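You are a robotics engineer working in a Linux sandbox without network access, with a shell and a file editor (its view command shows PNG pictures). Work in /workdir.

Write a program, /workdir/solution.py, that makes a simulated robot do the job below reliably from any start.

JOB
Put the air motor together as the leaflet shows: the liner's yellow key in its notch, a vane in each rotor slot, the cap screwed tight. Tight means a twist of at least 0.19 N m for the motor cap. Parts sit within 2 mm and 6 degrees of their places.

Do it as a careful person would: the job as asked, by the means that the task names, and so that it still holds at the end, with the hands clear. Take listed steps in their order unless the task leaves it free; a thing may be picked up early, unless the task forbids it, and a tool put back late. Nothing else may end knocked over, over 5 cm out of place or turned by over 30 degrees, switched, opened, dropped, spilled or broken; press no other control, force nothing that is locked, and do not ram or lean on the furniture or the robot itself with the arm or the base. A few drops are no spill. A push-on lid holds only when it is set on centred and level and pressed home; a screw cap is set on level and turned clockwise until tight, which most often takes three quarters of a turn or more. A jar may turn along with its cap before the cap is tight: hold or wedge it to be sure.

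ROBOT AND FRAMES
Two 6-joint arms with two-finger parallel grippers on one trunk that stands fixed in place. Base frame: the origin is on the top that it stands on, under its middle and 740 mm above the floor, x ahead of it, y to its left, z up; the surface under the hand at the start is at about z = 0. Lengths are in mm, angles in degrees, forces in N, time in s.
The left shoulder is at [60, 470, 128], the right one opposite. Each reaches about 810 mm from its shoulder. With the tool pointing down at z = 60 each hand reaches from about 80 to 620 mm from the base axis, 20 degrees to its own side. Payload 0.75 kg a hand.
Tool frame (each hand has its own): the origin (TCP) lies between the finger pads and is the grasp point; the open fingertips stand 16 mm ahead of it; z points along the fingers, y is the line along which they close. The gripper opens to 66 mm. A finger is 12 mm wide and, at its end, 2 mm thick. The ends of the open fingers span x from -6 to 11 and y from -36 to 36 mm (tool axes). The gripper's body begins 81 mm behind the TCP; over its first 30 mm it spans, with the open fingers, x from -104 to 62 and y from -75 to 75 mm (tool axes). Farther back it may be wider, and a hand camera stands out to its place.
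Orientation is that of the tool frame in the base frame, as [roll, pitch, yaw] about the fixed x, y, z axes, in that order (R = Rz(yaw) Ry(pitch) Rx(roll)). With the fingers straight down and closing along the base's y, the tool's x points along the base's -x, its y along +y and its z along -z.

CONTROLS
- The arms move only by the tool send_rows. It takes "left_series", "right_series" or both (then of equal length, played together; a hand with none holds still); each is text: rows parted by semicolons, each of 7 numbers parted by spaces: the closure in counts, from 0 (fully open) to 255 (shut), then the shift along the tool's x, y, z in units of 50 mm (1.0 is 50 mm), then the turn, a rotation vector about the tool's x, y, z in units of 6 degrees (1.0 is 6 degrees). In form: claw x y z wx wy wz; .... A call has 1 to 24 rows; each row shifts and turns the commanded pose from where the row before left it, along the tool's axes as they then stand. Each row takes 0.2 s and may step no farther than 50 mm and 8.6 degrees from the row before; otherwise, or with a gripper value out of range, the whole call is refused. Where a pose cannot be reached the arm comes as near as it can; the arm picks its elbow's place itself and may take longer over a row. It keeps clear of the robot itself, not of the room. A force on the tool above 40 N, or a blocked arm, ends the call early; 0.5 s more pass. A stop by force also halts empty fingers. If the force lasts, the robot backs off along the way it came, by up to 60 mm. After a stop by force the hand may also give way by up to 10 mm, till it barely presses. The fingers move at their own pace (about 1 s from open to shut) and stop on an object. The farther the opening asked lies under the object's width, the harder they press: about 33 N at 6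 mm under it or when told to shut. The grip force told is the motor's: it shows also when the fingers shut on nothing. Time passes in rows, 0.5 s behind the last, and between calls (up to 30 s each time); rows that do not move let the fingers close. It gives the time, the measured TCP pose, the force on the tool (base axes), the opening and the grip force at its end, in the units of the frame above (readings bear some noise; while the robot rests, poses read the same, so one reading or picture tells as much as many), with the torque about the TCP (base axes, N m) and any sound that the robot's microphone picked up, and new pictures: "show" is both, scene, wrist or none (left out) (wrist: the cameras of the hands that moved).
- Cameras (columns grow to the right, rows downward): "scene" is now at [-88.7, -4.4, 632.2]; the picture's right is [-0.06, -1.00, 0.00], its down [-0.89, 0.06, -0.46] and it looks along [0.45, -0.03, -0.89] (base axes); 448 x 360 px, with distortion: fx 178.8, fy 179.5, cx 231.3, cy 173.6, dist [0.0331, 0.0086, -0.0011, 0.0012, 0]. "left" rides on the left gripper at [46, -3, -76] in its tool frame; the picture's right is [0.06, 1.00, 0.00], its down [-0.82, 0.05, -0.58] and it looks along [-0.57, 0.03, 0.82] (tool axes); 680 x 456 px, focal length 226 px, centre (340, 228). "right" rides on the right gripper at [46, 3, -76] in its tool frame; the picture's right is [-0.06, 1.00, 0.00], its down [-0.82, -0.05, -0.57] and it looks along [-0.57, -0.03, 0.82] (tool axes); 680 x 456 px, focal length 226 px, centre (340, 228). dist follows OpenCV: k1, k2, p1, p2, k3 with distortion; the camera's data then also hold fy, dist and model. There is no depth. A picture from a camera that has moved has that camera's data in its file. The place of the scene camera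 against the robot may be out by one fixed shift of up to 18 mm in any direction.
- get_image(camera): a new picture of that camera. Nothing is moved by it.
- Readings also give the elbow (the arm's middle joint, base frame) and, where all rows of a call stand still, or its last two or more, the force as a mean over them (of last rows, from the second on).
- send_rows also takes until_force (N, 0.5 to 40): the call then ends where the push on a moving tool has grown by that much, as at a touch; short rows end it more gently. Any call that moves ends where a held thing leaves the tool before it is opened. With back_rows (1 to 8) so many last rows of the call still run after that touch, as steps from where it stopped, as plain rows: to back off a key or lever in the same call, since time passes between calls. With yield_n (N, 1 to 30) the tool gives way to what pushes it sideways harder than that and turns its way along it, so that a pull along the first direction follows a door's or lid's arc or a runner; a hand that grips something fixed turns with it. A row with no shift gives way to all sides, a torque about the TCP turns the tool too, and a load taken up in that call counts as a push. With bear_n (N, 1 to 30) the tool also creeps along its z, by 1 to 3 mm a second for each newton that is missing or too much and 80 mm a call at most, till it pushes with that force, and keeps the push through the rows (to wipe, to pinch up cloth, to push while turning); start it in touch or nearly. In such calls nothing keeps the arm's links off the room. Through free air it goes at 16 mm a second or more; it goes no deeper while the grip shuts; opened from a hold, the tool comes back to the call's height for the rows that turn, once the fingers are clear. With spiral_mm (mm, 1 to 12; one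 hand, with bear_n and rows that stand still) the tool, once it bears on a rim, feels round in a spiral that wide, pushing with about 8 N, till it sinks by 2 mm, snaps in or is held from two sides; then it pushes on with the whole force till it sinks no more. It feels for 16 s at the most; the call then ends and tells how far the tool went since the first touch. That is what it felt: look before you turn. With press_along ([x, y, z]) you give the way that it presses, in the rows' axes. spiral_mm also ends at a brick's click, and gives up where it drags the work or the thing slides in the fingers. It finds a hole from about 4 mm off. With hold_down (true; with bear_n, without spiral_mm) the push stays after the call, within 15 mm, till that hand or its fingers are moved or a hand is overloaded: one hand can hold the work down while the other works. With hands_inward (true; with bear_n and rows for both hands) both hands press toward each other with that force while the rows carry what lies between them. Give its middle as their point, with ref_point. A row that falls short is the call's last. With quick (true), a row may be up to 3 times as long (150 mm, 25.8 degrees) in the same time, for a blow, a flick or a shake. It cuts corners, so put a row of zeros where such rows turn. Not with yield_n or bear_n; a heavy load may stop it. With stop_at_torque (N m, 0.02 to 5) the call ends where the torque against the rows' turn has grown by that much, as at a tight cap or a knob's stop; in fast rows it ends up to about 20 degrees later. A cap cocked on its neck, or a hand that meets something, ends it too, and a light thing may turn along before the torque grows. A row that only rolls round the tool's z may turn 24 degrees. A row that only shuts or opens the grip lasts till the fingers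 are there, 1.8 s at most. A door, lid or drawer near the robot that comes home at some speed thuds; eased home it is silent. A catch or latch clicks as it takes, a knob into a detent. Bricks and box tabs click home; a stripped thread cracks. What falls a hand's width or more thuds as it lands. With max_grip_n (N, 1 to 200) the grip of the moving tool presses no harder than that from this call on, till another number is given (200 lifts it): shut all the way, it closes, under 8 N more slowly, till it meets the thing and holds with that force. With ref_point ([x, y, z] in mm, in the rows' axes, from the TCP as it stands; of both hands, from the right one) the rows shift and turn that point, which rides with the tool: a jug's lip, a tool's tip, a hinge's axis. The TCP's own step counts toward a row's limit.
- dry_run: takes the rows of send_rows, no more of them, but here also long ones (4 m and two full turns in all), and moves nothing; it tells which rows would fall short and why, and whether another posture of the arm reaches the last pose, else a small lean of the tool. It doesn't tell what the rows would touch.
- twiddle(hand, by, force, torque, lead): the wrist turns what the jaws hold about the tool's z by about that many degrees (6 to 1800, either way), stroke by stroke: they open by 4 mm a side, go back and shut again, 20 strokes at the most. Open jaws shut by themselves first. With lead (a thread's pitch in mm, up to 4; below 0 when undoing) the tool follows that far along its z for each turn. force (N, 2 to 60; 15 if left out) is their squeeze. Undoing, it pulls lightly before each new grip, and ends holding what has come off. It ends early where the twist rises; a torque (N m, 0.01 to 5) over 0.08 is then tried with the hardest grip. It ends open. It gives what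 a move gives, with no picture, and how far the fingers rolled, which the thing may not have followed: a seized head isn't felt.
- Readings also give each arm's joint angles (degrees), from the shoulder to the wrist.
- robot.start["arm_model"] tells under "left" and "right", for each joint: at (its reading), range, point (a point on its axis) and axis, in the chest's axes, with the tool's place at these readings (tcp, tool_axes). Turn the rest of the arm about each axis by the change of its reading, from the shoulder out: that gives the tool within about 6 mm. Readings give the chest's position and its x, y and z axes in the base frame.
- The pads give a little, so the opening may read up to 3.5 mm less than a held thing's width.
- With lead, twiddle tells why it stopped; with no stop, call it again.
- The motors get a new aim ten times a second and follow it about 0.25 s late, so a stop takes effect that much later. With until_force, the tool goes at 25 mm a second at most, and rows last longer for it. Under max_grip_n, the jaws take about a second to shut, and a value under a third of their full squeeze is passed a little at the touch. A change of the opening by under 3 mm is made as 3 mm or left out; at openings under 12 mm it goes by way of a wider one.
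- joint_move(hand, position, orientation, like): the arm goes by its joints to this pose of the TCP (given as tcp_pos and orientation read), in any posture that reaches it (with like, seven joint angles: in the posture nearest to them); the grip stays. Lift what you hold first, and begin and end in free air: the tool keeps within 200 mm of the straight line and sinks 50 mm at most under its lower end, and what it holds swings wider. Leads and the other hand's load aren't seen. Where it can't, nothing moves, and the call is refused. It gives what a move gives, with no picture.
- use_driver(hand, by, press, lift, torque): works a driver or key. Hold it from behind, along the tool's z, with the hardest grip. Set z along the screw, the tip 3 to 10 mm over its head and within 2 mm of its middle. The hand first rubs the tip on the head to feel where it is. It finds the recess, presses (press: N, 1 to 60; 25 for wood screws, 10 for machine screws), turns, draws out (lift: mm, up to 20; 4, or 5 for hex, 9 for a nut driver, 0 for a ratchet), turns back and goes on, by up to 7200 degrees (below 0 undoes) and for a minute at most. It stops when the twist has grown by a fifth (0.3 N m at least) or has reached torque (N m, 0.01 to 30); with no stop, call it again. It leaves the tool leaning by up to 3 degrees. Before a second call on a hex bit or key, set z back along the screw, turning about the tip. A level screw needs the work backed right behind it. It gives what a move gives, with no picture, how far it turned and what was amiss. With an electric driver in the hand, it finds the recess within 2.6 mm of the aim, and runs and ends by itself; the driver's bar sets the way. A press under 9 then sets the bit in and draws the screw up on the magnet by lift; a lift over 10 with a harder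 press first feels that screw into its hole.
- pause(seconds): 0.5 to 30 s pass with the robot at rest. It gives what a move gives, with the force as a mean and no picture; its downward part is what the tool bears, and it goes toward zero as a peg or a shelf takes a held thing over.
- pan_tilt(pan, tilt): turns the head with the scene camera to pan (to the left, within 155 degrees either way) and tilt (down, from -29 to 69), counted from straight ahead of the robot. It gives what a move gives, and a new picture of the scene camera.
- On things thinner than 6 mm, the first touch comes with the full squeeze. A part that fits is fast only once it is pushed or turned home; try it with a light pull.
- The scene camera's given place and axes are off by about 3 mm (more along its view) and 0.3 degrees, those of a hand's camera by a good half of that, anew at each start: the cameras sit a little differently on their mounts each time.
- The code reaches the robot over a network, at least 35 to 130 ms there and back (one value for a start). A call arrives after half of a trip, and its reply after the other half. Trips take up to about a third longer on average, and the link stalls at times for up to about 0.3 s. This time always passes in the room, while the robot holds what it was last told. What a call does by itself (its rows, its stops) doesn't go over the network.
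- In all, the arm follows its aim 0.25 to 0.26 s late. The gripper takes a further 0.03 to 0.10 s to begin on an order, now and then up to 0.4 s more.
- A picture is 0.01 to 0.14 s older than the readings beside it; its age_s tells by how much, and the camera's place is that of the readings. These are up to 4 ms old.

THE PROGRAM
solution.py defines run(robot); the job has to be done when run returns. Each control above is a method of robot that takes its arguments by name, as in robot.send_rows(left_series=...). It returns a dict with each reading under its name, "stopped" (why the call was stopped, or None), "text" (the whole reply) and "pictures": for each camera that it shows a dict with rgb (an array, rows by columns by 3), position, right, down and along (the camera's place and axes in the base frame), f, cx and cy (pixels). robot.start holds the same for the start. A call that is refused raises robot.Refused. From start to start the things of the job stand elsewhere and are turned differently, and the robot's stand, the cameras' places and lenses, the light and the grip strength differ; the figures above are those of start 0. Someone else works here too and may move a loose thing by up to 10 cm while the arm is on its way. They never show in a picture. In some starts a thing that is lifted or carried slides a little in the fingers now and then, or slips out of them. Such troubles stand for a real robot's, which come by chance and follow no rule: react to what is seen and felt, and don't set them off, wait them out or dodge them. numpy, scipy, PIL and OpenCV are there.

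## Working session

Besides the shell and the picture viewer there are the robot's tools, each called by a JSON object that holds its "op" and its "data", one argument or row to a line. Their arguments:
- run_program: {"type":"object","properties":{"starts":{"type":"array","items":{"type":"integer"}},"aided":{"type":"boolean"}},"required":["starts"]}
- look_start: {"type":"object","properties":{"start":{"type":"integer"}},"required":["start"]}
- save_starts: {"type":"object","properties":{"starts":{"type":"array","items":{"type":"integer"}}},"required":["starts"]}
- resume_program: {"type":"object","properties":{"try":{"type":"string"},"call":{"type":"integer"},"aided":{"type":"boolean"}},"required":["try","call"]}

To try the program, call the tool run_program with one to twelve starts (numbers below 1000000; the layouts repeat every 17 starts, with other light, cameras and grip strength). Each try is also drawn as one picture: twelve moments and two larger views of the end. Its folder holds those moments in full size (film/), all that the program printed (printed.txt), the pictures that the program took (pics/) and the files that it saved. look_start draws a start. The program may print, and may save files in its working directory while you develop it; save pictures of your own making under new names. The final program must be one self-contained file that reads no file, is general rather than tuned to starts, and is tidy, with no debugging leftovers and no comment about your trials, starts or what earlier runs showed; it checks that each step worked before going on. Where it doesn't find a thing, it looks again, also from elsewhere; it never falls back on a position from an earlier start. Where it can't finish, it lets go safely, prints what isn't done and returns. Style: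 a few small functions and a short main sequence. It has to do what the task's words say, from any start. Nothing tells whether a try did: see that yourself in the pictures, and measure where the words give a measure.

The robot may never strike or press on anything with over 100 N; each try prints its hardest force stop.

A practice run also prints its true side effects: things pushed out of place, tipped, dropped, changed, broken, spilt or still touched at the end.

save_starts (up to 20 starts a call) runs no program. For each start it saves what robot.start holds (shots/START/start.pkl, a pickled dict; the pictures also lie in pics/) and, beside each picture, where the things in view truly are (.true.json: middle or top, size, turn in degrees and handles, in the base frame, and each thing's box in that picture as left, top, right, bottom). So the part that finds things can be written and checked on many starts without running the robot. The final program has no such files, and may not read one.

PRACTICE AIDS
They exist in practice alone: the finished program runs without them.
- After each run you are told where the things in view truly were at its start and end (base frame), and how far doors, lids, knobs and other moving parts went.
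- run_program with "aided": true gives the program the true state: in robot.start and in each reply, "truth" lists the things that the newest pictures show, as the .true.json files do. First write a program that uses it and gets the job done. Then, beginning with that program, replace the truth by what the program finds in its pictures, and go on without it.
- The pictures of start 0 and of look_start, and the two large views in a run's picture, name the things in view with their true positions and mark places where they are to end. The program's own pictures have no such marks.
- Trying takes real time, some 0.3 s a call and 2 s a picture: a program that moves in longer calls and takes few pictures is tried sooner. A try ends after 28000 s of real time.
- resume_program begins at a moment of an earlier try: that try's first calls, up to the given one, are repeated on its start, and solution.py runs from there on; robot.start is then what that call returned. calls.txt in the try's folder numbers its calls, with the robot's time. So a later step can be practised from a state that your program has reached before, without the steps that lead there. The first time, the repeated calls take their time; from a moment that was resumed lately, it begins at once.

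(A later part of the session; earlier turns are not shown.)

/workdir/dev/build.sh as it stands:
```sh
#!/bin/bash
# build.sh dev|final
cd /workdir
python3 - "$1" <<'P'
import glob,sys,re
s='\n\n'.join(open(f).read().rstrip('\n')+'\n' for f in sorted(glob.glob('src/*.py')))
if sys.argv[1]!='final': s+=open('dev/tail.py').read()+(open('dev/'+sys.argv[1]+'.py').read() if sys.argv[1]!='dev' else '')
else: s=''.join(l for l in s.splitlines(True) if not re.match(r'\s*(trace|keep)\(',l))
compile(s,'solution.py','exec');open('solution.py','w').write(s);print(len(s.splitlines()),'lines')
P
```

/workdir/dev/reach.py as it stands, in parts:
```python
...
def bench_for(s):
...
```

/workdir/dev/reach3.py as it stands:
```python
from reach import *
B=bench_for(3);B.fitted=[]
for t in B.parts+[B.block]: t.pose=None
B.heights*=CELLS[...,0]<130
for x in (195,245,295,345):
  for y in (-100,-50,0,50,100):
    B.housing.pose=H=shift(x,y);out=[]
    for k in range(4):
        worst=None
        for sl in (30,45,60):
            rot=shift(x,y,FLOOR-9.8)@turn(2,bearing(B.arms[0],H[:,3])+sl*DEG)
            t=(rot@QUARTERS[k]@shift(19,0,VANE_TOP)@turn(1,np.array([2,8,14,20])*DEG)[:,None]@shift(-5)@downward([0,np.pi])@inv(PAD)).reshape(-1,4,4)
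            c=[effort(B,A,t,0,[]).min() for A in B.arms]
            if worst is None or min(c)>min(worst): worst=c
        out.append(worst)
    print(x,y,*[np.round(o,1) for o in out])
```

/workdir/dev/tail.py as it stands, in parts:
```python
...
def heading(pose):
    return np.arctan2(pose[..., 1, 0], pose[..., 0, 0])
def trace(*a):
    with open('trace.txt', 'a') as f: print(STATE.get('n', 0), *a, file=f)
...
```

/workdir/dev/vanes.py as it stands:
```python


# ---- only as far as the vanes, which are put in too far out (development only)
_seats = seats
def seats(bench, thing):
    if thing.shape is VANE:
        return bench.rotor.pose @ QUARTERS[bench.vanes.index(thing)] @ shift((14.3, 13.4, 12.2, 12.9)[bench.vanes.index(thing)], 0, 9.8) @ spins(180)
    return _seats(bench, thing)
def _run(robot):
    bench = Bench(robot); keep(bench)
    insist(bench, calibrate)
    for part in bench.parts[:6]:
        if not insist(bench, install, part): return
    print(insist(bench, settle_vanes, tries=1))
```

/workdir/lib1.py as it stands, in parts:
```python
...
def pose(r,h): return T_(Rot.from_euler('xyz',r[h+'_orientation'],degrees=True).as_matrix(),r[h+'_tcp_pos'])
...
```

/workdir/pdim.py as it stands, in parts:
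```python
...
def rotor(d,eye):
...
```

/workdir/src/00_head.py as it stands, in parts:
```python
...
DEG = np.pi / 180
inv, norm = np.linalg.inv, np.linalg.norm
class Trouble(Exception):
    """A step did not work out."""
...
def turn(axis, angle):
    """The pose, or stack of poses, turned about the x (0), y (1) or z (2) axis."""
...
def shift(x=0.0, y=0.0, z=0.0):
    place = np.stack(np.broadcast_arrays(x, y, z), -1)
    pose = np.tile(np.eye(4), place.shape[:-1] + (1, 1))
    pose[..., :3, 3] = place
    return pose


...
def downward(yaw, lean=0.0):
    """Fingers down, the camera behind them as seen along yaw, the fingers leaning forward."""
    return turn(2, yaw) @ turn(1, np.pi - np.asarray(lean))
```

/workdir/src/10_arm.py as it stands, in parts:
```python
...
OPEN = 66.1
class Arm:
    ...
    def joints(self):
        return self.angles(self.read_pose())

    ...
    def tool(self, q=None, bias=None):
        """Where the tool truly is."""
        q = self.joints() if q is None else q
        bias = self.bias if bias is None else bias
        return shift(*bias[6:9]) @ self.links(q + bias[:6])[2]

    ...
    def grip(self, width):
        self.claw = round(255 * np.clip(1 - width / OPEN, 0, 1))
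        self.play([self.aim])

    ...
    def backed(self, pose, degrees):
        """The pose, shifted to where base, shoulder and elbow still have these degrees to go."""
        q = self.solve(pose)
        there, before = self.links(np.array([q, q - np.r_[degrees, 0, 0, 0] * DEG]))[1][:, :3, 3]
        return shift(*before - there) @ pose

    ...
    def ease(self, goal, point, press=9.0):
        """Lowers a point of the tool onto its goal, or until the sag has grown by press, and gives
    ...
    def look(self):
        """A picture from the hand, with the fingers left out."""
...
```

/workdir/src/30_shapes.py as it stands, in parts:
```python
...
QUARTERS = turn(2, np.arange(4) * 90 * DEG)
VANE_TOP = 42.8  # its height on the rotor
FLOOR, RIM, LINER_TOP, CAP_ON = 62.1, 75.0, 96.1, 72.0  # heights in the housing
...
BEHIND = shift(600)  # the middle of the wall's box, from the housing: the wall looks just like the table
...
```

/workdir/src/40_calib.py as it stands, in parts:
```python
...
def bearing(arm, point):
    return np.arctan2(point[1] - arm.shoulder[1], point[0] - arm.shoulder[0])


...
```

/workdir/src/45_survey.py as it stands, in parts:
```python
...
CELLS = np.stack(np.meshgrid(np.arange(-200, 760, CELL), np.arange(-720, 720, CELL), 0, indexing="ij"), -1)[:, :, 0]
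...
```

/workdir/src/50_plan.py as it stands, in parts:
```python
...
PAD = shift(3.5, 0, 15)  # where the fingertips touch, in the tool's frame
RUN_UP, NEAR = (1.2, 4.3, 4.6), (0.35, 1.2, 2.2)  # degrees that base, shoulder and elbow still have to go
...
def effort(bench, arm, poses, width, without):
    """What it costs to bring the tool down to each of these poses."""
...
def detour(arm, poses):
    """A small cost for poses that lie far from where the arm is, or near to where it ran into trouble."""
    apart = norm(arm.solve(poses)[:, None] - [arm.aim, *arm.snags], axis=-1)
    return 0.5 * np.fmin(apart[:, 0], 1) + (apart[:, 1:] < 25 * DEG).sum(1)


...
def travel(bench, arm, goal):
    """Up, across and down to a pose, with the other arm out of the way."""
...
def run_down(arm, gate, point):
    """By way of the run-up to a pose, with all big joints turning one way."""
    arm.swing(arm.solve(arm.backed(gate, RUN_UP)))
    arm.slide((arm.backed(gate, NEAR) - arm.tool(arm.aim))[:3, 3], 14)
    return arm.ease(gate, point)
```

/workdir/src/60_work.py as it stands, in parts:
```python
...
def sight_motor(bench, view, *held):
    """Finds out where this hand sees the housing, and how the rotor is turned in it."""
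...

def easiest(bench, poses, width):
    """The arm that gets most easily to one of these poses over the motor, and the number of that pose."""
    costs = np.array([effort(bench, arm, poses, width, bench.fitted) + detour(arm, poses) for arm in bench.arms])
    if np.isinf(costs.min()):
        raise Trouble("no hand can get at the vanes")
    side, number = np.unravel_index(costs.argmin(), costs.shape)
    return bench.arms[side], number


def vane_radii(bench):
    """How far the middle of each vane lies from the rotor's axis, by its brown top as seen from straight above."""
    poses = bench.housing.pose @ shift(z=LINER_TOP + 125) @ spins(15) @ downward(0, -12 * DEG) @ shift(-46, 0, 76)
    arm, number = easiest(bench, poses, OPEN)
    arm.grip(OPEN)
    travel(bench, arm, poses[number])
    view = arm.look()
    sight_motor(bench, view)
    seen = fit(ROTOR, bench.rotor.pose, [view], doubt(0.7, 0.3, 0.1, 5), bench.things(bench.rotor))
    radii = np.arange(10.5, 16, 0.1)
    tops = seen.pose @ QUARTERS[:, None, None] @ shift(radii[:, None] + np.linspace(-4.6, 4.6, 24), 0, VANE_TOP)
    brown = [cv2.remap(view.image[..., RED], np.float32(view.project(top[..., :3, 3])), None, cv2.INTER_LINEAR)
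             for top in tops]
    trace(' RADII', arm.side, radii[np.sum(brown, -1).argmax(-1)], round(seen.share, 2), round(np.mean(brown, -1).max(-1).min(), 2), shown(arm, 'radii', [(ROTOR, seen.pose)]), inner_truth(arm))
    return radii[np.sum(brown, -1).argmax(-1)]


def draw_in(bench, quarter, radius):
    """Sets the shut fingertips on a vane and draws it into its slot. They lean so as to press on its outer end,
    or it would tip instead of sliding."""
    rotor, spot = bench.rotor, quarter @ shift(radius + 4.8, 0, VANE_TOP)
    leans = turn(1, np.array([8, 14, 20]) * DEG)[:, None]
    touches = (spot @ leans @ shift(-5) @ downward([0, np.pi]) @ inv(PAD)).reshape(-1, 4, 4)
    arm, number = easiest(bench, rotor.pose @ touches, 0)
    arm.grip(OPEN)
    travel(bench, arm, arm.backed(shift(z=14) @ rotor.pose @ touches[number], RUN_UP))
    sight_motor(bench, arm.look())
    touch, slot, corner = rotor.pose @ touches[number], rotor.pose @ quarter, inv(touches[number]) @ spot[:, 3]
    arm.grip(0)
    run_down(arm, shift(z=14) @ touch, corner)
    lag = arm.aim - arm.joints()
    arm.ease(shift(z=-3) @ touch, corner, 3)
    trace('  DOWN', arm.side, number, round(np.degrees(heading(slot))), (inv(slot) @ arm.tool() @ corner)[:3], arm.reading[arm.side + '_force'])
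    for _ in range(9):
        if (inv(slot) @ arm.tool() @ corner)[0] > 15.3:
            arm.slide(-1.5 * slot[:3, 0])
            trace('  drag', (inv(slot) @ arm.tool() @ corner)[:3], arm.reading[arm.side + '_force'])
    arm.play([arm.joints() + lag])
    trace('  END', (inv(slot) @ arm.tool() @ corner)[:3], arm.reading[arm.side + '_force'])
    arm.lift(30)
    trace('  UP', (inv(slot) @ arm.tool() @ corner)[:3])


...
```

```bash
cd /workdir && sed -i 's/for x in (195,245,295,345)/for x in (145,)/' dev/reach3.py && sed -i 's/\[2,8,14,20\]/[8,14,20]/' dev/reach3.py && python3 dev/reach3.py; cat src/40_calib.py src/45_survey.py
```

```text
145 -100 [inf 0.3] [1.7 0.1] [0.6 0.6] [inf 0.2]
145 -50 [inf 0.4] [0.4 0.1] [4.1 4.6] [4.1 1.2]
145 0 [0.3 0.5] [0.5 0.4] [inf inf] [inf inf]
145 50 [0.2 0.6] [0.6 inf] [inf inf] [inf inf]
145 100 [0.2 inf] [0.2 inf] [0.2 inf] [0.7 1.2]
# ------------------------------------------------------------------ calibration

BIAS_DOUBT = np.r_[np.array([0.6, 0.5, 0.4, 3, 3, 3]) * DEG, [0.5] * 3, [0.2 * DEG] * 3]
SIGHTS = (0, 20, 130), (50, 25, 90), (-50, 25, 90), (80, 10, 70), (0, 0, 70), (-80, 10, 70)  # turn, lean, distance


def hover(arm, pose):
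    """The pose raised above all things on the table, and drawn in as far as the arm needs."""
    inward = np.append(arm.shoulder[:2] - pose[:2, 3], 0)
    moves = np.outer(np.arange(0, 200, 10), inward / norm(inward)) + [0, 0, max(195 - pose[2, 3], 0)]
    poses = shift(*moves.T) @ pose
    return poses[np.argmax(within_limits(arm.solve(poses)))]


def rise(arm):
    here = arm.tool(arm.aim)
    if here[2, 3] < 190:
        arm.slide((hover(arm, here) - here)[:3, 3], 20)


def park(arm):
    """Up, and out of the way."""
    rest = arm.solve(shift(300, 420 * arm.sign, 270) @ downward(0))
    if norm(rest - arm.aim) > 10 * DEG:
        rise(arm)
        arm.swing(rest)


def scene_view(robot, offset=(0, 0, 0)):
    picture = robot.get_image(camera="scene")["pictures"]["scene"]
    return View(picture, shift(*offset) @ camera_pose(picture), np.median(picture["rgb"][100:200, 140:300], (0, 1)))


def adjust(arms, housing):
    """Sets the arms' biases, and gives the housing's pose, that best explain all sightings of it."""
    def errors(values):
        pose, parts = nudged(housing, [*values[:2], 0, 0, 0, values[2]]), [values[:3] / [30, 30, 0.1]]
        for arm, bias in zip(arms, values[3:].reshape(2, -1)):
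            parts += [weight @ gap(arm.camera(q, bias) @ seen, pose) for q, seen, weight in arm.sightings]
            parts.append(bias / BIAS_DOUBT)
        return np.concatenate(parts)

    values = least_squares(errors, np.r_[0, 0, 0, arms[0].bias, arms[1].bias], x_scale="jac").x
    arms[0].bias, arms[1].bias = values[3:].reshape(2, -1)
    return nudged(housing, [*values[:2], 0, 0, 0, values[2]])


def bearing(arm, point):
    return np.arctan2(point[1] - arm.shoulder[1], point[0] - arm.shoulder[0])


def viewpoints(arm, point, yaw, lean, distance):
    """Joint angles for looking at a point from one side, with the hand ever more stretched out."""
    stretch = turn(2, bearing(arm, point)) @ turn(1, -np.arange(0, 45, 5) * DEG)
    q = arm.solve(shift(*point) @ stretch @ downward(yaw * DEG, lean * DEG) @ shift(z=-distance))
    return q[within_limits(q)]


def sight_housing(arm, housing, *side):
    """Looks at the housing from one side and notes where the camera saw it."""
    q = viewpoints(arm, [*housing[:2, 3], 60], *side)
    if not len(q):
        return
    arm.swing(q[0])
    view = arm.look()
    yaws, reach = ((0,), 24) if arm.sightings else ((-12, -6, 0, 6, 12), 48)
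    guesses = housing @ turn(2, np.array(yaws) * DEG)
    pose = best_match(HOUSING, guesses, grid(reach, 3, (-20, -10, 0, 10, 20)), [view], 2.5)[1]
    seen = fit(HOUSING, pose, [view], doubt(10, 10, 4, 6), reaches=(8, 8, 6, 4, 3, 2, 1.5, 1.5))
    if seen.share > 0.6:
        spread = inv(seen.firmness) + doubt(0.1, 0.1, 0.05, 0.05) ** 2
        arm.sightings.append((arm.joints(), inv(view.pose) @ seen.pose, np.linalg.cholesky(inv(spread)).T))


def calibrate(bench):
    """Finds the housing, and learns from it how far each arm's readings and the scene camera are off."""
    arms = bench.arms
    for arm in arms:
        park(arm)
        arm.sightings = []
    guesses = [shift(x, y) @ turn(2, yaw * DEG) for x in (150, 250, 350, 450) for y in (-200, -100, 0, 100, 200)
               for yaw in (-20, 0, 20)]
    housing = first = best_match(HOUSING, guesses, grid(50, 4), [scene_view(bench.robot)], 1.0)[1]
    for arm in arms:
        for sight in SIGHTS:
            sight_housing(arm, housing, *sight)
            housing = adjust(arms, housing)
        park(arm)
        if len(arm.sightings) < 3:
            raise Trouble("the housing was not found")
    bench.housing.pose, bench.wall.pose, bench.scene_offset = housing, housing @ BEHIND, (housing - first)[:3, 3]


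# ------------------------------------------------------------------ survey

CELL = 4.0
CELLS = np.stack(np.meshgrid(np.arange(-200, 760, CELL), np.arange(-720, 720, CELL), 0, indexing="ij"), -1)[:, :, 0]
IN_REACH = (norm(np.abs(CELLS) - [60, 400, 0], axis=-1) < 640) & (np.abs(CELLS[..., 1]) < 630) & (CELLS[..., 0] > -100)
LOOKOUTS = (400, 0), (270, 0), (140, 0), (140, -25)  # the hand's x and lean
POCKETS = shift(0, np.array([-89, -53.5, -18, 18, 53.5, 89]), 4)  # where vanes may stand in their block


class Thing:
    """Something on the table. It has no pose while it is missing, and an arm while it is held."""

    def __init__(self, shape, pose=None):
        self.shape, self.pose = shape, pose
        self.arm = self.held = self.width = self.taken_from = None
        self.misses = []  # where it was looked for in vain
        self.turned = 0.0  # how far it has been screwed on

    def __iter__(self):
        return iter((self.shape, self.pose))


class Bench:
    """The arms, and all that is known about the table."""

    def __init__(self, robot):
        self.robot, self.arms = robot, [Arm(robot, "left"), Arm(robot, "right")]
        self.mast, self.wall, self.housing = Thing(MAST, np.eye(4)), Thing(WALL), Thing(HOUSING)
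        self.rotor, self.liner, self.plate, self.cap, self.block = map(Thing, (ROTOR, LINER, PLATE, CAP, BLOCK))
        self.vanes, self.fitted = [Thing(VANE) for _ in range(4)], []
        self.parts = [self.rotor, self.liner, *self.vanes, self.plate, self.cap]
        self.heights = np.zeros(CELLS.shape[:2])  # how high unknown things may stand in each cell
        self.scene_offset = None

    def things(self, *without):
        return [thing for thing in (self.mast, self.wall, self.housing, self.block, *self.parts)
                if thing.pose is not None and thing.arm is None and thing not in without]

    def nearest_arm(self, point):
        return min(self.arms, key=lambda arm: norm(arm.shoulder[:2] - point[:2]))

    def loose(self, things):
        return [thing for thing in things if thing not in self.fitted and thing.arm is None]


def cells(points):
    """Rows and columns of the cells under these points."""
    cell = np.clip(np.rint((points - CELLS[0, 0])[..., :2] / CELL), 0, np.subtract(CELLS.shape[:2], 1)).astype(int)
    return cell[..., 0], cell[..., 1]


def bare_table(view):
    """The largest smooth, grey patch in a picture."""
    slope = np.hypot(cv2.Sobel(view.image, -1, 1, 0), cv2.Sobel(view.image, -1, 0, 1)) / 8
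    rough = norm(slope, axis=-1) / (cv2.GaussianBlur(view.image[..., GREY], (0, 0), 2) + 0.3)
    grey = (view.image[..., GREY] > 0.45) & (np.abs(view.image[..., TINT:]).max(-1) < 0.2) & (view.free > 0)
    smooth = np.uint8(grey & (rough < 0.008 + 3 * np.percentile(rough[grey], 30)))
    smooth = cv2.morphologyEx(smooth, cv2.MORPH_OPEN, np.ones((3, 3)))
    _, labels, stats, _ = cv2.connectedComponentsWithStats(smooth, connectivity=4)
    return labels == 1 + stats[1:, cv2.CC_STAT_AREA].argmax()


def covered_cells(views):
    """Where no picture shows the bare table: at its level, and a little above it."""
    levels = CELLS + np.array([[0, 0, 2], [0, 0, 24]])[:, None, None]
    return ~np.any([bare_table(view)[view.pixels(view.project(levels))] for view in views], 0)


def depth(cells):
    """How far each of these cells lies from the nearest that is not one of them."""
    return distance_transform_edt(cells) * CELL


def footprints(things, margin):
    return np.any([binary_fill_holes(inside(shape, carry(inv(pose), CELLS + [0, 0, z]), margin))
                   for shape, pose in things for z in (5, 25)], 0)


def islands(covered, known, shifts):
    """The small covered patches beside the known things. For each its middle, those of the shifts
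    that stay on it, and how much it is like a part: solid, with bare table around it."""
    rest = covered & ~footprints(known, 12)
    solid, around = (cv2.GaussianBlur(np.float32(rest), (0, 0), reach / CELL) for reach in (9, 40))
    likeness = 0.15 - 0.6 * around - np.maximum(0.62 - solid, 0)
    deep, found = depth(covered) * rest * (depth(depth(rest) < 55) > 68) * (around < 0.6) * IN_REACH, []
    while deep.max() > 11:
        cell = np.unravel_index(deep.argmax(), deep.shape)
        found.append((CELLS[cell], shifts[rest[cells(CELLS[cell] + shifts)]], likeness[cell]))
        deep[norm(CELLS - CELLS[cell], axis=-1) < 15 + deep.max()] = 0
    return found


def nearest_views(views, spot):
    clear = [view for view in views if view.free[view.pixels(view.project(spot + grid(25, 25, (20,))))].all()]
    return sorted(clear or views, key=lambda view: norm(view.eye - spot))[:2]


def pick_out(bench, thing, covered, known, views):
    """Where a thing is: as it was last seen, or else at the patch that looks most like it."""
    shape, others = thing.shape, bench.things(thing)
    if thing.pose is not None:
        score, pose = best_match(shape, [thing.pose], grid(8, 2), nearest_views(views, thing.pose[:3, 3]), 1.2, others)
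        trace('still', shape.name, round(score, 2))
        if score > 0.6:
            return pose
    best, found = 0 if shape is ROTOR else 0.15, None
    for spot, shifts, likeness in islands(covered, known, grid(45 if shape is BLOCK else 21, 3)):
        score, pose = best_match(shape, shift(*spot) @ shape.rests, shifts, nearest_views(views, spot), 1.2, others)
        trace('     ' if shape is ROTOR else '  other', spot, round(score + likeness, 2), round(likeness, 2))
        score += likeness - 0.12 * sum(norm((miss - spot)[:2]) < 35 for miss in thing.misses)
        if score > best:
            best, found = score, pose
    trace('pick_out', shape.name, round(best, 2), *([] if found is None else [found[:3, 3], round(heading(found) / DEG), round(tilt(found) / DEG)]))
    return found


def count_vanes(bench, views):
    """Notes in which pockets of the block the loose vanes stand."""
    matches = []
    if bench.block.pose is not None:
        near = nearest_views(views, bench.block.pose[:3, 3])
        bench.block.pose = fit(BLOCK, bench.block.pose, near, doubt(5, 1, 0.3, 4), bench.things(bench.block)).pose
        matches = [best_match(VANE, [pose], grid(3, 1), nearest_views(views, pose[:3, 3]), 0.8, [bench.block])
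                   for pose in bench.block.pose @ POCKETS]
        trace('vanes', np.array([m[0] for m in matches]))
    poses = [pose for score, pose in sorted(matches, key=lambda match: -match[0]) if score > 0.15]
    for vane in bench.loose(bench.vanes):
        vane.pose = poses.pop(0) if poses else None


def read_table(bench, scene, views):
    """Finds the loose things in these pictures, and takes whatever else is there for an obstacle."""
    low, high = covered_cells([scene, *views])
    known = [bench.mast, bench.wall, bench.housing]
    for thing in bench.loose([bench.cap, bench.plate, bench.block, bench.liner, bench.rotor]):
        thing.pose = pick_out(bench, thing, low | high, known, views)
        if thing.pose is not None:
            known.append(thing)
    count_vanes(bench, views)
    unknown = depth(depth(low & ~footprints(bench.things(), 20)) < 14) < 14
    bench.heights = np.minimum(45 + 1.5 * depth(unknown), 280) * unknown


def survey(bench):
    """Looks over the whole table with both hands."""
    views = []
    for arm in bench.arms:
        park(arm)
    for arm in bench.arms:
        for x, back in LOOKOUTS:
            arm.swing(arm.solve(shift(x, 230 * arm.sign, 290) @ downward(0, back * DEG)))
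            views.append(arm.look())
        park(arm)
    read_table(bench, scene_view(bench.robot, bench.scene_offset), views)


def all_in_place(bench):
    """Whether the scene camera still shows the loose things where they were."""
    view = scene_view(bench.robot, bench.scene_offset)
    scores = [0 if thing.pose is None else
              best_match(thing.shape, [thing.pose], grid(12, 2), [view], 0.8, bench.things(thing))[0]
              for thing in bench.loose([bench.cap, bench.plate, bench.block, bench.liner])]
    trace('in place', np.array(scores))
    return min(scores) > 0.55
```

```bash
cd /workdir && cat dev/reach.py | head -20; cat > dev/reach4.py <<'P'
from reach import *
import sys
B=bench_for(3);B.fitted=[]
for t in B.parts+[B.block]: t.pose=None
B.heights*=CELLS[...,0]<130
B.heights*=0
L=np.array([-20,-14,-8,-4,0,4,8,14,20])
print(L)
for x,y in ((145,0),(145,50),(345,0),(345,-50),(345,50)):
    B.housing.pose=H=shift(x,y); B.wall.pose=H@BEHIND
    for k in range(4):
        for sl in (30,45,60):
            rot=shift(x,y,FLOOR-9.8)@turn(2,bearing(B.arms[0],H[:,3])+sl*DEG)
            t=(rot@QUARTERS[k]@shift(19,0,VANE_TOP)@turn(1,L*DEG)[:,None]@shift(-5)@downward([0,np.pi])@inv(PAD))
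            c=np.array([effort(B,A,t,0,[]) for A in B.arms]).min((0,2))
            if k in (0,2,3): print(x,y,k,sl,round(np.degrees(heading(rot@QUARTERS[k]))),c.round(1))
P
python3 dev/reach4.py
```

```text
from util import *
load('src/00_head.py','src/10_arm.py','src/20_see.py','src/30_shapes.py','src/40_calib.py','src/45_survey.py','src/50_plan.py','src/60_work.py')
def trace(*a): pass
import os
def bench_for(s):
    start=pickle.load(open(f'shots/{s}/start.pkl','rb'))
    T={t['name']:t for t in json.load(open(glob.glob(f'/workdir/shots/{s}/pics/*scene*.true.json')[0]))['things']}
    B=Bench(Fake(start))
    f=f'/tmp/H{s}.npy'
    if not os.path.exists(f):
        p=start['pictures']['scene'];v=View(p,camera_pose(p),np.median(p['rgb'][100:200,140:300],(0,1)))
        guesses=[shift(x,y)@turn(2,yaw*DEG) for x in (150,250,350,450) for y in (-200,-100,0,100,200) for yaw in (0,)]
        np.save(f,best_match(HOUSING,guesses,grid(50,4),[v],1.0)[1])
    B.housing.pose=np.load(f)
    for th,n,dy in ((B.rotor,'slotted rotor',0),(B.liner,'cylinder liner',90),(B.plate,'brass end plate',0),(B.cap,'motor cap',0),(B.block,'vane block',90)):
        t=T[n];th.pose=shift(*t['centre'][:2])@turn(2,(t['yaw']+dy)*DEG)
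        if t.get('tilt'): th.pose=shift(*t['centre'][:2],17)@turn(1,90*DEG)@shift(z=-26.5)
    for v,p in zip(B.vanes,(B.block.pose@POCKETS)[:4]): v.pose=p
    cov=np.zeros(CELLS.shape[:2],bool)
    for n,t in T.items():
[-20 -14  -8  -4   0   4   8  14  20]Traceback (most recent call last):
  File "/workdir/dev/reach4.py", line 16, in <module>
    if k in (0,2,3): print(x,y,k,sl,round(np.degrees(heading(rot@QUARTERS[k]))),c.round(1))
                                                     ^^^^^^^
NameError: name 'heading' is not defined. Did you mean: 'bearing'?
```

```bash
cd /workdir && sed -i 's/^import sys/heading=lambda p:np.arctan2(p[1,0],p[0,0])/' dev/reach4.py && python3 dev/reach4.py
```

```text
[-20 -14  -8  -4   0   4   8  14  20]
145 0 0 30 -50 [inf 4.3 1.1 1.  0.  0.  0.3 0.7 1. ]
145 0 0 45 -35 [4.7 1.4 0.2 0.1 0.  0.1 0.2 0.6 0.8]
145 0 0 60 -20 [1.8 0.4 0.2 0.1 0.1 0.1 0.2 0.5 0.8]
145 0 2 30 130 [1.  1.4 1.1 4.  inf inf inf inf inf]
145 0 2 45 145 [0.8 0.4 0.1 1.1 4.1 inf inf inf inf]
145 0 2 60 160 [0.7 0.4 0.2 0.1 0.1 1.1 4.2 inf inf]
145 0 3 30 -140 [0.9 0.4 1.1 4.1 inf inf inf inf inf]
145 0 3 45 -125 [1.  1.4 1.1 4.  4.  4.  4.1 4.3 4.7]
145 0 3 60 -110 [0.7 0.3 0.1 0.  0.  0.  0.1 0.3 0.6]
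145 50 0 30 -49 [0.7 0.3 0.1 0.  0.  0.  0.1 0.3 0.7]
145 50 0 45 -34 [1.7 1.4 0.2 0.1 0.  0.1 0.1 0.3 0.7]
145 50 0 60 -19 [1.8 1.4 0.2 0.1 0.1 0.1 0.2 0.4 0.7]
145 50 2 30 131 [0.7 0.3 0.1 0.  0.  0.1 0.1 0.4 0.7]
145 50 2 45 146 [0.7 0.4 1.1 1.1 1.1 4.1 4.2 4.4 4.7]
145 50 2 60 161 [0.7 0.4 0.2 1.1 1.1 4.1 inf inf inf]
145 50 3 30 -139 [0.8 0.6 0.4 0.4 0.2 0.1 1.1 4.4 inf]
145 50 3 45 -124 [1.  0.7 0.5 1.5 1.2 4.  inf inf inf]
145 50 3 60 -109 [1.1 0.8 1.6 1.6 1.1 4.  4.1 4.3 4.6]
345 0 0 30 -29 [ 0.7  0.5  1.5  2.8  3.4  3.7 12.1  inf  inf]
345 0 0 45 -14 [ 0.7  0.7  1.6  2.8 12.2  inf  inf  inf  inf]
345 0 0 60 1 [0.9 1.1 1.8 2.9 inf inf inf inf inf]
345 0 2 30 151 [3.9 3.5 3.3 3.1 1.6 0.6 0.2 0.3 0.7]
345 0 2 45 166 [ inf  inf 12.2  3.1  1.7  0.9  0.5  0.4  0.7]
345 0 2 60 -179 [inf inf inf 3.1 1.9 1.3 0.8 0.6 0.8]
345 0 3 30 -119 [1.  1.2 1.9 2.9 1.4 0.4 0.1 0.3 0.6]
345 0 3 45 -104 [0.7 0.7 1.6 2.8 1.5 0.5 0.2 0.3 0.7]
345 0 3 60 -89 [0.7 0.5 1.5 2.8 1.6 0.7 0.3 0.4 0.7]
345 -50 0 30 -31 [0.8 0.5 0.3 0.2 0.2 0.2 0.3 0.5 0.9]
345 -50 0 45 -16 [0.8 0.5 0.2 0.2 0.2 0.3 0.6 1.2 2. ]
345 -50 0 60 -1 [0.8 0.4 0.2 0.1 0.2 0.6 1.2 2.5 inf]
345 -50 2 30 149 [0.8 0.5 0.3 0.2 0.2 0.2 0.3 0.5 0.8]
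345 -50 2 45 164 [1.1 0.6 0.3 0.2 0.1 0.2 0.3 0.5 0.8]
345 -50 2 60 179 [2.  1.  0.3 0.1 0.1 0.1 0.2 0.4 0.8]
345 -50 3 30 -121 [inf 2.6 0.6 0.1 0.  0.  0.1 0.3 0.6]
345 -50 3 45 -106 [3.1 2.3 0.5 0.1 0.  0.  0.1 0.3 0.7]
345 -50 3 60 -91 [2.1 1.8 0.5 0.1 0.  0.1 0.1 0.4 0.7]
345 50 0 30 -26 [0.7 0.3 0.1 0.1 0.4 1.2 2.5 inf inf]
345 50 0 45 -11 [0.7 0.4 0.2 0.1 0.3 0.8 1.8 4.4 inf]
345 50 0 60 4 [0.8 0.4 0.2 0.1 0.2 0.5 1.  2.2 4.3]
345 50 2 30 154 [12.7  1.9  0.5  0.1  0.   0.1  0.1  0.3  0.7]
345 50 2 45 169 [3.  1.3 0.4 0.1 0.1 0.1 0.2 0.4 0.7]
345 50 2 60 -176 [1.8 0.9 0.3 0.1 0.1 0.1 0.2 0.4 0.8]
345 50 3 30 -116 [0.8 0.4 0.2 0.1 0.2 0.5 1.  0.9 0.6]
345 50 3 45 -101 [0.7 0.4 0.2 0.1 0.3 0.8 1.8 1.1 0.7]
345 50 3 60 -86 [0.7 0.3 0.1 0.1 0.4 1.2 2.5 1.8 0.9]
```

```bash
cd /workdir && cp -r src dev/src_059 && python3 - <<'P'
s=open('src/60_work.py').read()
a=s.index('def easiest'); b=s.index('def vane_radii')
s=s[:a]+'''def easiest(bench, poses, width, dislike=0):
    """The arm that gets most easily to one of these poses over the motor, and the number of that pose."""
    costs = np.array([effort(bench, arm, poses, width, bench.fitted) + detour(arm, poses) for arm in bench.arms])
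    if np.isinf(costs.min()):
        raise Trouble("no hand can get at the vanes")
    side, number = np.unravel_index((costs + dislike).argmin(), costs.shape)
    return bench.arms[side], number


'''+s[b:]
a=s.index('def draw_in'); b=s.index("    lag = arm.aim - arm.joints()\n    arm.ease(shift(z=-3)")
s=s[:a]+'''def fingertip_touch(bench, quarter, radius):
    """An arm, its pose on the rotor and the corner of its shut fingertips that then presses near a vane's outer end.
    Pressed anywhere else, the vane would tip instead of sliding."""
    leans = np.array([8, 14, 20, -20, -26]).repeat(2) * DEG
    spots = quarter @ shift(radius + np.where(leans > 0, 4.8, 3.3), 0, VANE_TOP)
    touches = spots @ turn(1, leans) @ shift(-5 * np.sign(leans)) @ downward([0, np.pi] * 5) @ inv(PAD)
    arm, number = easiest(bench, bench.rotor.pose @ touches, 0, 6 * (leans < 0))
    trace('  touch', arm.side, round(leans[number] / DEG))
    return arm, touches[number], inv(touches[number]) @ spots[number, :, 3]


def draw_in(bench, quarter, radius):
    """Sets the shut fingertips on a vane and draws it into its slot."""
    arm, touch, corner = fingertip_touch(bench, quarter, radius)
    arm.grip(OPEN)
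    travel(bench, arm, arm.backed(shift(z=14) @ bench.rotor.pose @ touch, RUN_UP))
    sight_motor(bench, arm.look())
    touch, slot = bench.rotor.pose @ touch, bench.rotor.pose @ quarter
    arm.grip(0)
    run_down(arm, shift(z=14) @ touch, corner)
'''+s[b:]
s=s.replace("trace('  DOWN', arm.side, number, ","trace('  DOWN', arm.side, ")
s=s.replace("if (inv(slot) @ arm.tool() @ corner)[0] > 15.3:","if slot[:, 0] @ (touch - arm.tool()) @ corner < radius - 10.5:")
open('src/60_work.py','w').write(s)
P
sed -n '/^def fingertip_touch/,/^def settle/p' src/60_work.py
sed -i 's/(14.3, 13.4, 12.2, 12.9)/(14.3, 13.2, 13.2, 13.6)/' dev/vanes.py; dev/build.sh vanes
```

```text
def fingertip_touch(bench, quarter, radius):
    """An arm, its pose on the rotor and the corner of its shut fingertips that then presses near a vane's outer end.
    Pressed anywhere else, the vane would tip instead of sliding."""
    leans = np.array([8, 14, 20, -20, -26]).repeat(2) * DEG
    spots = quarter @ shift(radius + np.where(leans > 0, 4.8, 3.3), 0, VANE_TOP)
    touches = spots @ turn(1, leans) @ shift(-5 * np.sign(leans)) @ downward([0, np.pi] * 5) @ inv(PAD)
    arm, number = easiest(bench, bench.rotor.pose @ touches, 0, 6 * (leans < 0))
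    trace('  touch', arm.side, round(leans[number] / DEG))
    return arm, touches[number], inv(touches[number]) @ spots[number, :, 3]


def draw_in(bench, quarter, radius):
    """Sets the shut fingertips on a vane and draws it into its slot."""
    arm, touch, corner = fingertip_touch(bench, quarter, radius)
    arm.grip(OPEN)
    travel(bench, arm, arm.backed(shift(z=14) @ bench.rotor.pose @ touch, RUN_UP))
    sight_motor(bench, arm.look())
    touch, slot = bench.rotor.pose @ touch, bench.rotor.pose @ quarter
    arm.grip(0)
    run_down(arm, shift(z=14) @ touch, corner)
    lag = arm.aim - arm.joints()
    arm.ease(shift(z=-3) @ touch, corner, 3)
    trace('  DOWN', arm.side, round(np.degrees(heading(slot))), (inv(slot) @ arm.tool() @ corner)[:3], arm.reading[arm.side + '_force'])
    for _ in range(9):
        if slot[:, 0] @ (touch - arm.tool()) @ corner < radius - 10.5:
            arm.slide(-1.5 * slot[:3, 0])
            trace('  drag', (inv(slot) @ arm.tool() @ corner)[:3], arm.reading[arm.side + '_force'])
    arm.play([arm.joints() + lag])
    trace('  END', (inv(slot) @ arm.tool() @ corner)[:3], arm.reading[arm.side + '_force'])
    arm.lift(30)
    trace('  UP', (inv(slot) @ arm.tool() @ corner)[:3])


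def settle_vanes(bench):
1604 lines
```

{"op": "run_program", "data": {
  "starts": [263,246,229,256,268,212],
  "aided": true
}}

```text
start 263: the program ran to its end; ended at 571 s after 524 calls; force stops 0; side effects: none; picture: runs/060_start263/film.png
truly, at the start (base frame, mm): slotted rotor middle [198.0, 199.0, 27.0], turned 5.0 degrees; rotor vane middle [104.0, 280.0, 21.0], turned -11.0 degrees; rotor vane middle [97.0, 244.0, 21.0], turned -11.0 degrees; cylinder liner middle [90.0, -160.0, 17.0], turned 170.0 degrees; brass end plate middle [200.0, -147.0, 5.0], turned 72.0 degrees; motor cap middle [260.0, -247.0, 22.0], turned -165.0 degrees; torch middle [515.0, -470.0, 22.0], turned -105.0 degrees; notebook middle [475.0, 480.0, 7.0], turned -84.0 degrees; vane block middle [100.0, 260.0, 8.0], turned -101.0 degrees
truly, at the end (base frame, mm): slotted rotor middle [145.0, 0.0, 79.0], turned -24.0 degrees; rotor vane middle [156.0, -5.0, 79.0], turned -23.0 degrees; rotor vane middle [140.0, -11.0, 79.0], turned -111.0 degrees; rotor vane middle [134.0, 5.0, 79.0], turned -23.0 degrees; rotor vane middle [150.0, 12.0, 79.0], turned 66.0 degrees; cylinder liner middle [143.0, 0.0, 79.0], turned -90.0 degrees; brass end plate middle [200.0, -147.0, 5.0], turned 72.0 degrees; motor cap middle [260.0, -247.0, 22.0], turned -165.0 degrees; vane block middle [100.0, 258.0, 8.0], turned -101.0 degrees; leaflet middle [496.0, 31.0, 133.0], turned -94.0 degrees; torch middle [515.0, -470.0, 22.0], turned -105.0 degrees
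True

start 246: the program ran to its end; ended at 714 s after 613 calls; force stops 0; side effects: none; picture: runs/060_start246/film.png
truly, at the start (base frame, mm): slotted rotor middle [198.0, 199.0, 27.0], turned 5.0 degrees; cylinder liner middle [90.0, -160.0, 17.0], turned 170.0 degrees; brass end plate middle [200.0, -147.0, 5.0], turned 72.0 degrees; motor cap middle [260.0, -247.0, 22.0], turned -165.0 degrees; torch middle [515.0, -470.0, 22.0], turned -105.0 degrees; vane block middle [100.0, 260.0, 8.0], turned -101.0 degrees; notebook middle [475.0, 480.0, 7.0], turned -84.0 degrees
truly, at the end (base frame, mm): slotted rotor middle [145.0, 0.0, 79.0], turned -117.0 degrees; rotor vane middle [150.0, 10.0, 79.0], turned 59.0 degrees; rotor vane middle [155.0, -5.0, 79.0], turned -28.0 degrees; rotor vane middle [135.0, 5.0, 79.0], turned -30.0 degrees; rotor vane middle [140.0, -10.0, 79.0], turned 61.0 degrees; cylinder liner middle [143.0, 0.0, 79.0], turned -91.0 degrees; brass end plate middle [200.0, -147.0, 5.0], turned 72.0 degrees; motor cap middle [260.0, -247.0, 22.0], turned -165.0 degrees; vane block middle [100.0, 258.0, 8.0], turned -101.0 degrees; leaflet middle [496.0, 31.0, 133.0], turned -94.0 degrees; torch middle [515.0, -470.0, 22.0], turned -105.0 degrees
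Trouble: the left arm was stopped (left hand): the held thing left the tool; the commanded pose is now the measured one.
True

start 229: the program ran to its end; ended at 594 s after 534 calls; force stops 0; side effects: none; picture: runs/060_start229/film.png
truly, at the start (base frame, mm): slotted rotor middle [198.0, 199.0, 27.0], turned 5.0 degrees; cylinder liner middle [90.0, -160.0, 17.0], turned 170.0 degrees; brass end plate middle [200.0, -147.0, 5.0], turned 72.0 degrees; motor cap middle [260.0, -247.0, 22.0], turned -165.0 degrees; torch middle [515.0, -470.0, 22.0], turned -105.0 degrees; notebook middle [475.0, 480.0, 7.0], turned -84.0 degrees; vane block middle [100.0, 260.0, 8.0], turned -101.0 degrees
truly, at the end (base frame, mm): slotted rotor middle [145.0, 0.0, 79.0], turned -19.0 degrees; rotor vane middle [149.0, 12.0, 79.0], turned 68.0 degrees; rotor vane middle [141.0, -12.0, 79.0], turned -109.0 degrees; rotor vane middle [134.0, 4.0, 79.0], turned -19.0 degrees; rotor vane middle [156.0, -4.0, 79.0], turned -20.0 degrees; cylinder liner middle [143.0, 0.0, 79.0], turned -88.0 degrees; brass end plate middle [200.0, -147.0, 5.0], turned 72.0 degrees; motor cap middle [260.0, -247.0, 22.0], turned -165.0 degrees; vane block middle [100.0, 259.0, 8.0], turned -101.0 degrees; leaflet middle [496.0, 31.0, 133.0], turned -94.0 degrees; torch middle [515.0, -470.0, 22.0], turned -105.0 degrees
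True

start 256: the program ran to its end; ended at 473 s after 435 calls; force stops 0; side effects: none; picture: runs/060_start256/film.png
truly, at the start (base frame, mm): slotted rotor middle [151.0, 203.0, 27.0], turned -105.0 degrees; rotor vane middle [255.0, 269.0, 21.0], turned 11.0 degrees; rotor vane middle [261.0, 234.0, 21.0], turned 11.0 degrees; rotor vane middle [268.0, 199.0, 21.0], turned 11.0 degrees; rotor vane middle [275.0, 163.0, 21.0], turned 11.0 degrees; cylinder liner middle [277.0, -75.0, 17.0], turned 13.0 degrees; brass end plate middle [327.0, -176.0, 5.0], turned 75.0 degrees; motor cap middle [426.0, -55.0, 22.0], turned 71.0 degrees; vane block middle [258.0, 250.0, 8.0], turned -79.0 degrees; leaflet middle [654.0, 153.0, 133.0], turned -90.0 degrees
truly, at the end (base frame, mm): slotted rotor middle [345.0, 50.0, 79.0], turned -91.0 degrees; rotor vane middle [345.0, 39.0, 79.0], turned -92.0 degrees; rotor vane middle [358.0, 50.0, 79.0], turned 0.0 degrees; rotor vane middle [346.0, 62.0, 79.0], turned -95.0 degrees; rotor vane middle [333.0, 51.0, 79.0], turned -4.0 degrees; cylinder liner middle [343.0, 50.0, 79.0], turned -89.0 degrees; brass end plate middle [327.0, -176.0, 5.0], turned 75.0 degrees; motor cap middle [426.0, -55.0, 22.0], turned 71.0 degrees; vane block middle [258.0, 254.0, 8.0], turned -78.0 degrees; leaflet middle [654.0, 153.0, 133.0], turned -90.0 degrees
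True

start 268: the program ran to its end; ended at 547 s after 511 calls; force stops 0; side effects: none; picture: runs/060_start268/film.png
truly, at the start (base frame, mm): slotted rotor middle [181.0, 113.0, 27.0], turned 59.0 degrees; rotor vane middle [298.0, 246.0, 21.0], turned -12.0 degrees; rotor vane middle [291.0, 210.0, 21.0], turned -12.0 degrees; rotor vane middle [283.0, 175.0, 21.0], turned -12.0 degrees; rotor vane middle [276.0, 140.0, 21.0], turned -12.0 degrees; cylinder liner middle [422.0, 129.0, 17.0], turned 121.0 degrees; brass end plate middle [379.0, -162.0, 5.0], turned 82.0 degrees; motor cap middle [463.0, -31.0, 22.0], turned -107.0 degrees; vane block middle [294.0, 226.0, 8.0], turned -102.0 degrees; leaflet middle [631.0, 16.0, 133.0], turned -88.0 degrees
truly, at the end (base frame, mm): slotted rotor middle [345.0, 50.0, 79.0], turned 82.0 degrees; rotor vane middle [333.0, 52.0, 79.0], turned -10.0 degrees; rotor vane middle [358.0, 48.0, 79.0], turned -9.0 degrees; rotor vane middle [343.0, 37.0, 79.0], turned -98.0 degrees; rotor vane middle [347.0, 63.0, 79.0], turned -99.0 degrees; cylinder liner middle [344.0, 50.0, 79.0], turned -91.0 degrees; brass end plate middle [379.0, -162.0, 5.0], turned 82.0 degrees; motor cap middle [463.0, -31.0, 22.0], turned -107.0 degrees; vane block middle [299.0, 227.0, 8.0], turned -104.0 degrees; leaflet middle [631.0, 16.0, 133.0], turned -88.0 degrees
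True

start 212: the program ran to its end; ended at 562 s after 522 calls; force stops 0; side effects: none; picture: runs/060_start212/film.png
truly, at the start (base frame, mm): slotted rotor middle [198.0, 199.0, 27.0], turned 5.0 degrees; cylinder liner middle [90.0, -160.0, 17.0], turned 170.0 degrees; brass end plate middle [200.0, -147.0, 5.0], turned 72.0 degrees; motor cap middle [260.0, -247.0, 22.0], turned -165.0 degrees; torch middle [515.0, -470.0, 22.0], turned -105.0 degrees; vane block middle [100.0, 260.0, 8.0], turned -101.0 degrees; notebook middle [475.0, 480.0, 7.0], turned -84.0 degrees; leaflet middle [496.0, 31.0, 133.0], turned -94.0 degrees
truly, at the end (base frame, mm): slotted rotor middle [145.0, 0.0, 79.0], turned -27.0 degrees; rotor vane middle [134.0, 5.0, 79.0], turned -27.0 degrees; rotor vane middle [140.0, -11.0, 79.0], turned -119.0 degrees; rotor vane middle [157.0, -6.0, 79.0], turned -27.0 degrees; rotor vane middle [151.0, 10.0, 79.0], turned 63.0 degrees; cylinder liner middle [143.0, 0.0, 79.0], turned -88.0 degrees; brass end plate middle [200.0, -147.0, 5.0], turned 72.0 degrees; motor cap middle [260.0, -247.0, 22.0], turned -165.0 degrees; vane block middle [99.0, 256.0, 8.0], turned -101.0 degrees; leaflet middle [496.0, 31.0, 133.0], turned -94.0 degrees; torch middle [515.0, -470.0, 22.0], turned -105.0 degrees
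True
```

```bash
cd /workdir && for s in 263 246 229 212 256 268; do echo == $s; grep -E "RADII|TROUBLE|DOWN|touch| END" runs/060_start$s/trace.txt | cut -c1-200; done
```

```text
== 263
408  RADII left [14.3 13.4 12.  11.9] 0.68 0.3 T[145, 0, 79] y-26 t0 TRUE [14.76 13.42 11.18 12.08] skew [-1, 1, 0, 0][(0, 0, 79, -26), (-2, 0, 79, -90)]
408   touch left 8
425   DOWN left -26 [19.7  -0.7  41.81] [2.7, -8.4, 12.2]
433   END [14.74  1.6  42.77] [-2.2, 8.3, -0.8]
444  RADII left [13.5 13.1 11.6 12.2] 0.68 0.3 T[145, 0, 79] y-26 t0 TRUE [13.42 13.42 11.18 12.08] skew [0, 0, 0, 0][(0, 0, 79, -26), (-1, 0, 79, -90)]
444   touch left 8
462   DOWN left -25 [19.62 -0.49 41.43] [2.9, -8.9, 13.7]
472   END [16.33  3.9  41.91] [-2.3, 8.7, -0.2]
487  RADII left [11.7 13.3 12.  12.3] 0.68 0.3 T[145, 0, 79] y-21 t0 TRUE [11.7  13.93 12.08 11.7 ] skew [0, -3, -2, 0][(0, 0, 79, -21), (-1, 0, 79, -90)]
487   touch left 8
505   DOWN left 69 [17.84 -1.41 42.55] [2.2, -5.6, 13.8]
511   END [14.36 -2.83 43.06] [-1.0, 5.0, 4.7]
524  RADII left [11.8 12.9 12.  12. ] 0.68 0.31 T[145, 0, 79] y-24 t0 TRUE [12.08 13.   12.08 12.08] skew [1, 0, 1, 3][(0, 0, 79, -24), (-2, 0, 79, -90)]
== 246
90 TROUBLE the left arm was stopped (left hand): the held thing left the tool; the commanded pose is now the measured one
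493  RADII left [11.7 13.1 13.1 13. ] 0.68 0.32 T[145, 0, 79] y-124 t0 TRUE [11.4  13.04 13.04 13.6 ] skew [-2, 2, 0, 0][(0, 0, 79, -124), (-2, 0, 79, -90)]
493   touch right 8
513   DOWN right -124 [16.29 -1.23 42.69] [1.0, 6.1, 15.9]
518   END [15.   -1.43 42.84] [-0.4, -4.7, 7.5]
532  RADII right [11.8 12.  13.4 13.1] 0.68 0.29 T[145, 0, 79] y-124 t0 TRUE [11.4  11.66 13.04 13.6 ] skew [-1, 1, 0, 0][(0, 0, 79, -124), (-2, 0, 79, -90)]
532   touch left 8
552   DOWN left -33 [19.4  -0.28 41.22] [2.5, -9.5, 13.8]
561   END [15.98  4.14 41.66] [0.8, -4.5, 6.5]
573  RADII left [11.8 12.1 11.7 13.3] 0.69 0.29 T[145, 0, 79] y-117 t0 TRUE [11.18 11.18 11.18 13.42] skew [-4, -2, -2, -4][(0, 0, 79, -117), (-1, 0, 79, -91)]
573   touch right 8
594   DOWN right 64 [18.93  1.14 42.11] [2.3, 12.3, 16.3]
600   END [15.9   0.96 42.33] [1.8, 4.2, 9.4]
613  RADII left [11.9 11.8 11.7 11.8] 0.68 0.29 T[145, 0, 79] y-117 t0 TRUE [11.18 11.18 11.18 11.18] skew [-3, -2, -1, -4][(0, 0, 79, -117), (-2, 0, 79, -91)]
== 229
411  RADII left [14.5 13.2 12.5 12.5] 0.68 0.31 T[145, 0, 79] y-28 t0 TRUE [14.76 13.89 12.53 12.53] skew [1, 0, 0, -4][(0, 0, 79, -28), (-1, 0, 79, -90)]
411   touch left 8
430   DOWN left -27 [19.76 -0.39 41.65] [1.7, -10.0, 14.6]
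438   END [15.75  1.79 42.4 ] [0.7, -4.5, 7.0]
450  RADII left [12.8 13.  12.  12.9] 0.69 0.34 T[145, 0, 79] y-25 t0 TRUE [13.42 13.42 12.53 12.08] skew [0, -2, -1, -5][(0, 0, 79, -25), (-1, 0, 79, -89)]
450   touch right 8
469   DOWN right 65 [18.73  0.78 42.05] [2.1, 12.8, 15.2]
475   END [15.53  0.74 42.36] [-0.6, -3.6, 5.9]
491  RADII left [13.1 12.3 12.1 12.2] 0.68 0.32 T[145, 0, 79] y-26 t0 TRUE [13.42 12.53 12.08 12.08] skew [1, -1, 0, -4][(0, 0, 79, -26), (-1, 0, 79, -90)]
491   touch left 8
510   DOWN left -25 [19.65 -0.47 41.7 ] [2.8, -10.0, 12.6]
520   END [16.09  3.65 41.88] [-1.0, 5.1, 2.7]
534  RADII left [11.8 12.  12.3 12.9] 0.68 0.31 T[145, 0, 79] y-19 t0 TRUE [11.7  12.65 11.7  12.65] skew [-1, -3, 0, 0][(0, 0, 79, -19), (-2, 0, 79, -88)]
== 212
408  RADII left [14.4 13.9 12.2 12.2] 0.69 0.34 T[145, 0, 79] y-27 t0 TRUE [14.76 13.89 11.66 12.08] skew [-1, 0, -1, -2][(0, 0, 79, -27), (-1, 0, 79, -89)]
408   touch left 8
427   DOWN left -27 [19.57 -0.21 42.08] [2.0, -9.1, 14.7]
434   END [15.48  1.56 42.75] [-2.0, 4.5, 4.2]
445  RADII left [12.9 13.4 11.9 12.4] 0.69 0.32 T[145, 0, 79] y-27 t0 TRUE [13.42 13.89 11.66 12.08] skew [0, 0, -1, -2][(0, 0, 79, -27), (-1, 0, 79, -89)]
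445   touch right 8
465   DOWN right 63 [18.29  0.65 42.74] [1.6, 10.4, 16.1]
470   END [14.51  0.44 42.82] [2.8, 13.9, 13.6]
484  RADII left [13.  13.7 11.9 11.9] 0.68 0.3 T[145, 0, 79] y-27 t0 TRUE [13.42 13.89 12.08 12.08] skew [0, 0, -1, -2][(0, 0, 79, -27), (-2, 0, 79, -88)]
484   touch right 8
503   DOWN right 63 [18.86  1.59 42.83] [3.8, 11.6, 15.2]
510   END [15.21  1.47 43.01] [3.8, 13.2, 11.9]
522  RADII left [12.9 12.  12.2 11.9] 0.68 0.33 T[145, 0, 79] y-27 t0 TRUE [13.42 11.66 12.08 12.08] skew [0, 0, 0, -2][(0, 0, 79, -27), (-2, 0, 79, -88)]
== 256
435  RADII left [12.  12.8 11.7 12.7] 0.68 0.3 T[345, 50, 79] y-91 t0 TRUE [12.04 12.04 11.   13.  ] skew [-4, -3, -1, 1][(0, 0, 79, -91), (-2, 0, 79, -89)]
== 268
432  RADII left [13.1 12.5 13.  13.6] 0.68 0.28 T[345, 50, 79] y73 t0 TRUE [12.65 12.37 13.6  14.56] skew [-1, -1, -3, -2][(0, 0, 79, 73), (-2, 0, 79, -90)]
432   touch left 8
450   DOWN left -16 [20.07 -0.98 42.41] [3.6, -6.3, 13.6]
460   END [16.46  3.16 42.92] [3.7, -4.7, 7.3]
474  RADII left [13.  12.1 13.2 12.7] 0.68 0.24 T[345, 50, 79] y82 t0 TRUE [13.15 12.17 13.15 13.15] skew [-1, -2, -1, -1][(0, 0, 79, 82), (-1, 0, 79, -91)]
474   touch right 20
492   DOWN right -97 [16.2  -0.09 43.08] [4.1, 5.2, 10.6]
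496   END [14.8   0.02 43.27] [2.4, 2.2, 7.2]
511  RADII left [12.9 12.  12.7 12.3] 0.68 0.26 T[345, 50, 79] y82 t0 TRUE [13.15 12.17 13.15 13.15] skew [-1, -2, 0, -1][(0, 0, 79, 82), (-1, 0, 79, -91)]
```

```bash
cd /workdir && cp dev/vanes.py dev/vanes2.py && cat >> dev/vanes2.py <<'P'
_easiest = easiest
def easiest(bench, poses, width, dislike=0): return _easiest(bench, poses, width, -dislike)
P
sed -i 's/(14.3, 13.2, 13.2, 13.6)/(13.6, 12.0, 13.4, 14.0)/' dev/vanes2.py; dev/build.sh vanes2
```

```text
1606 lines
```

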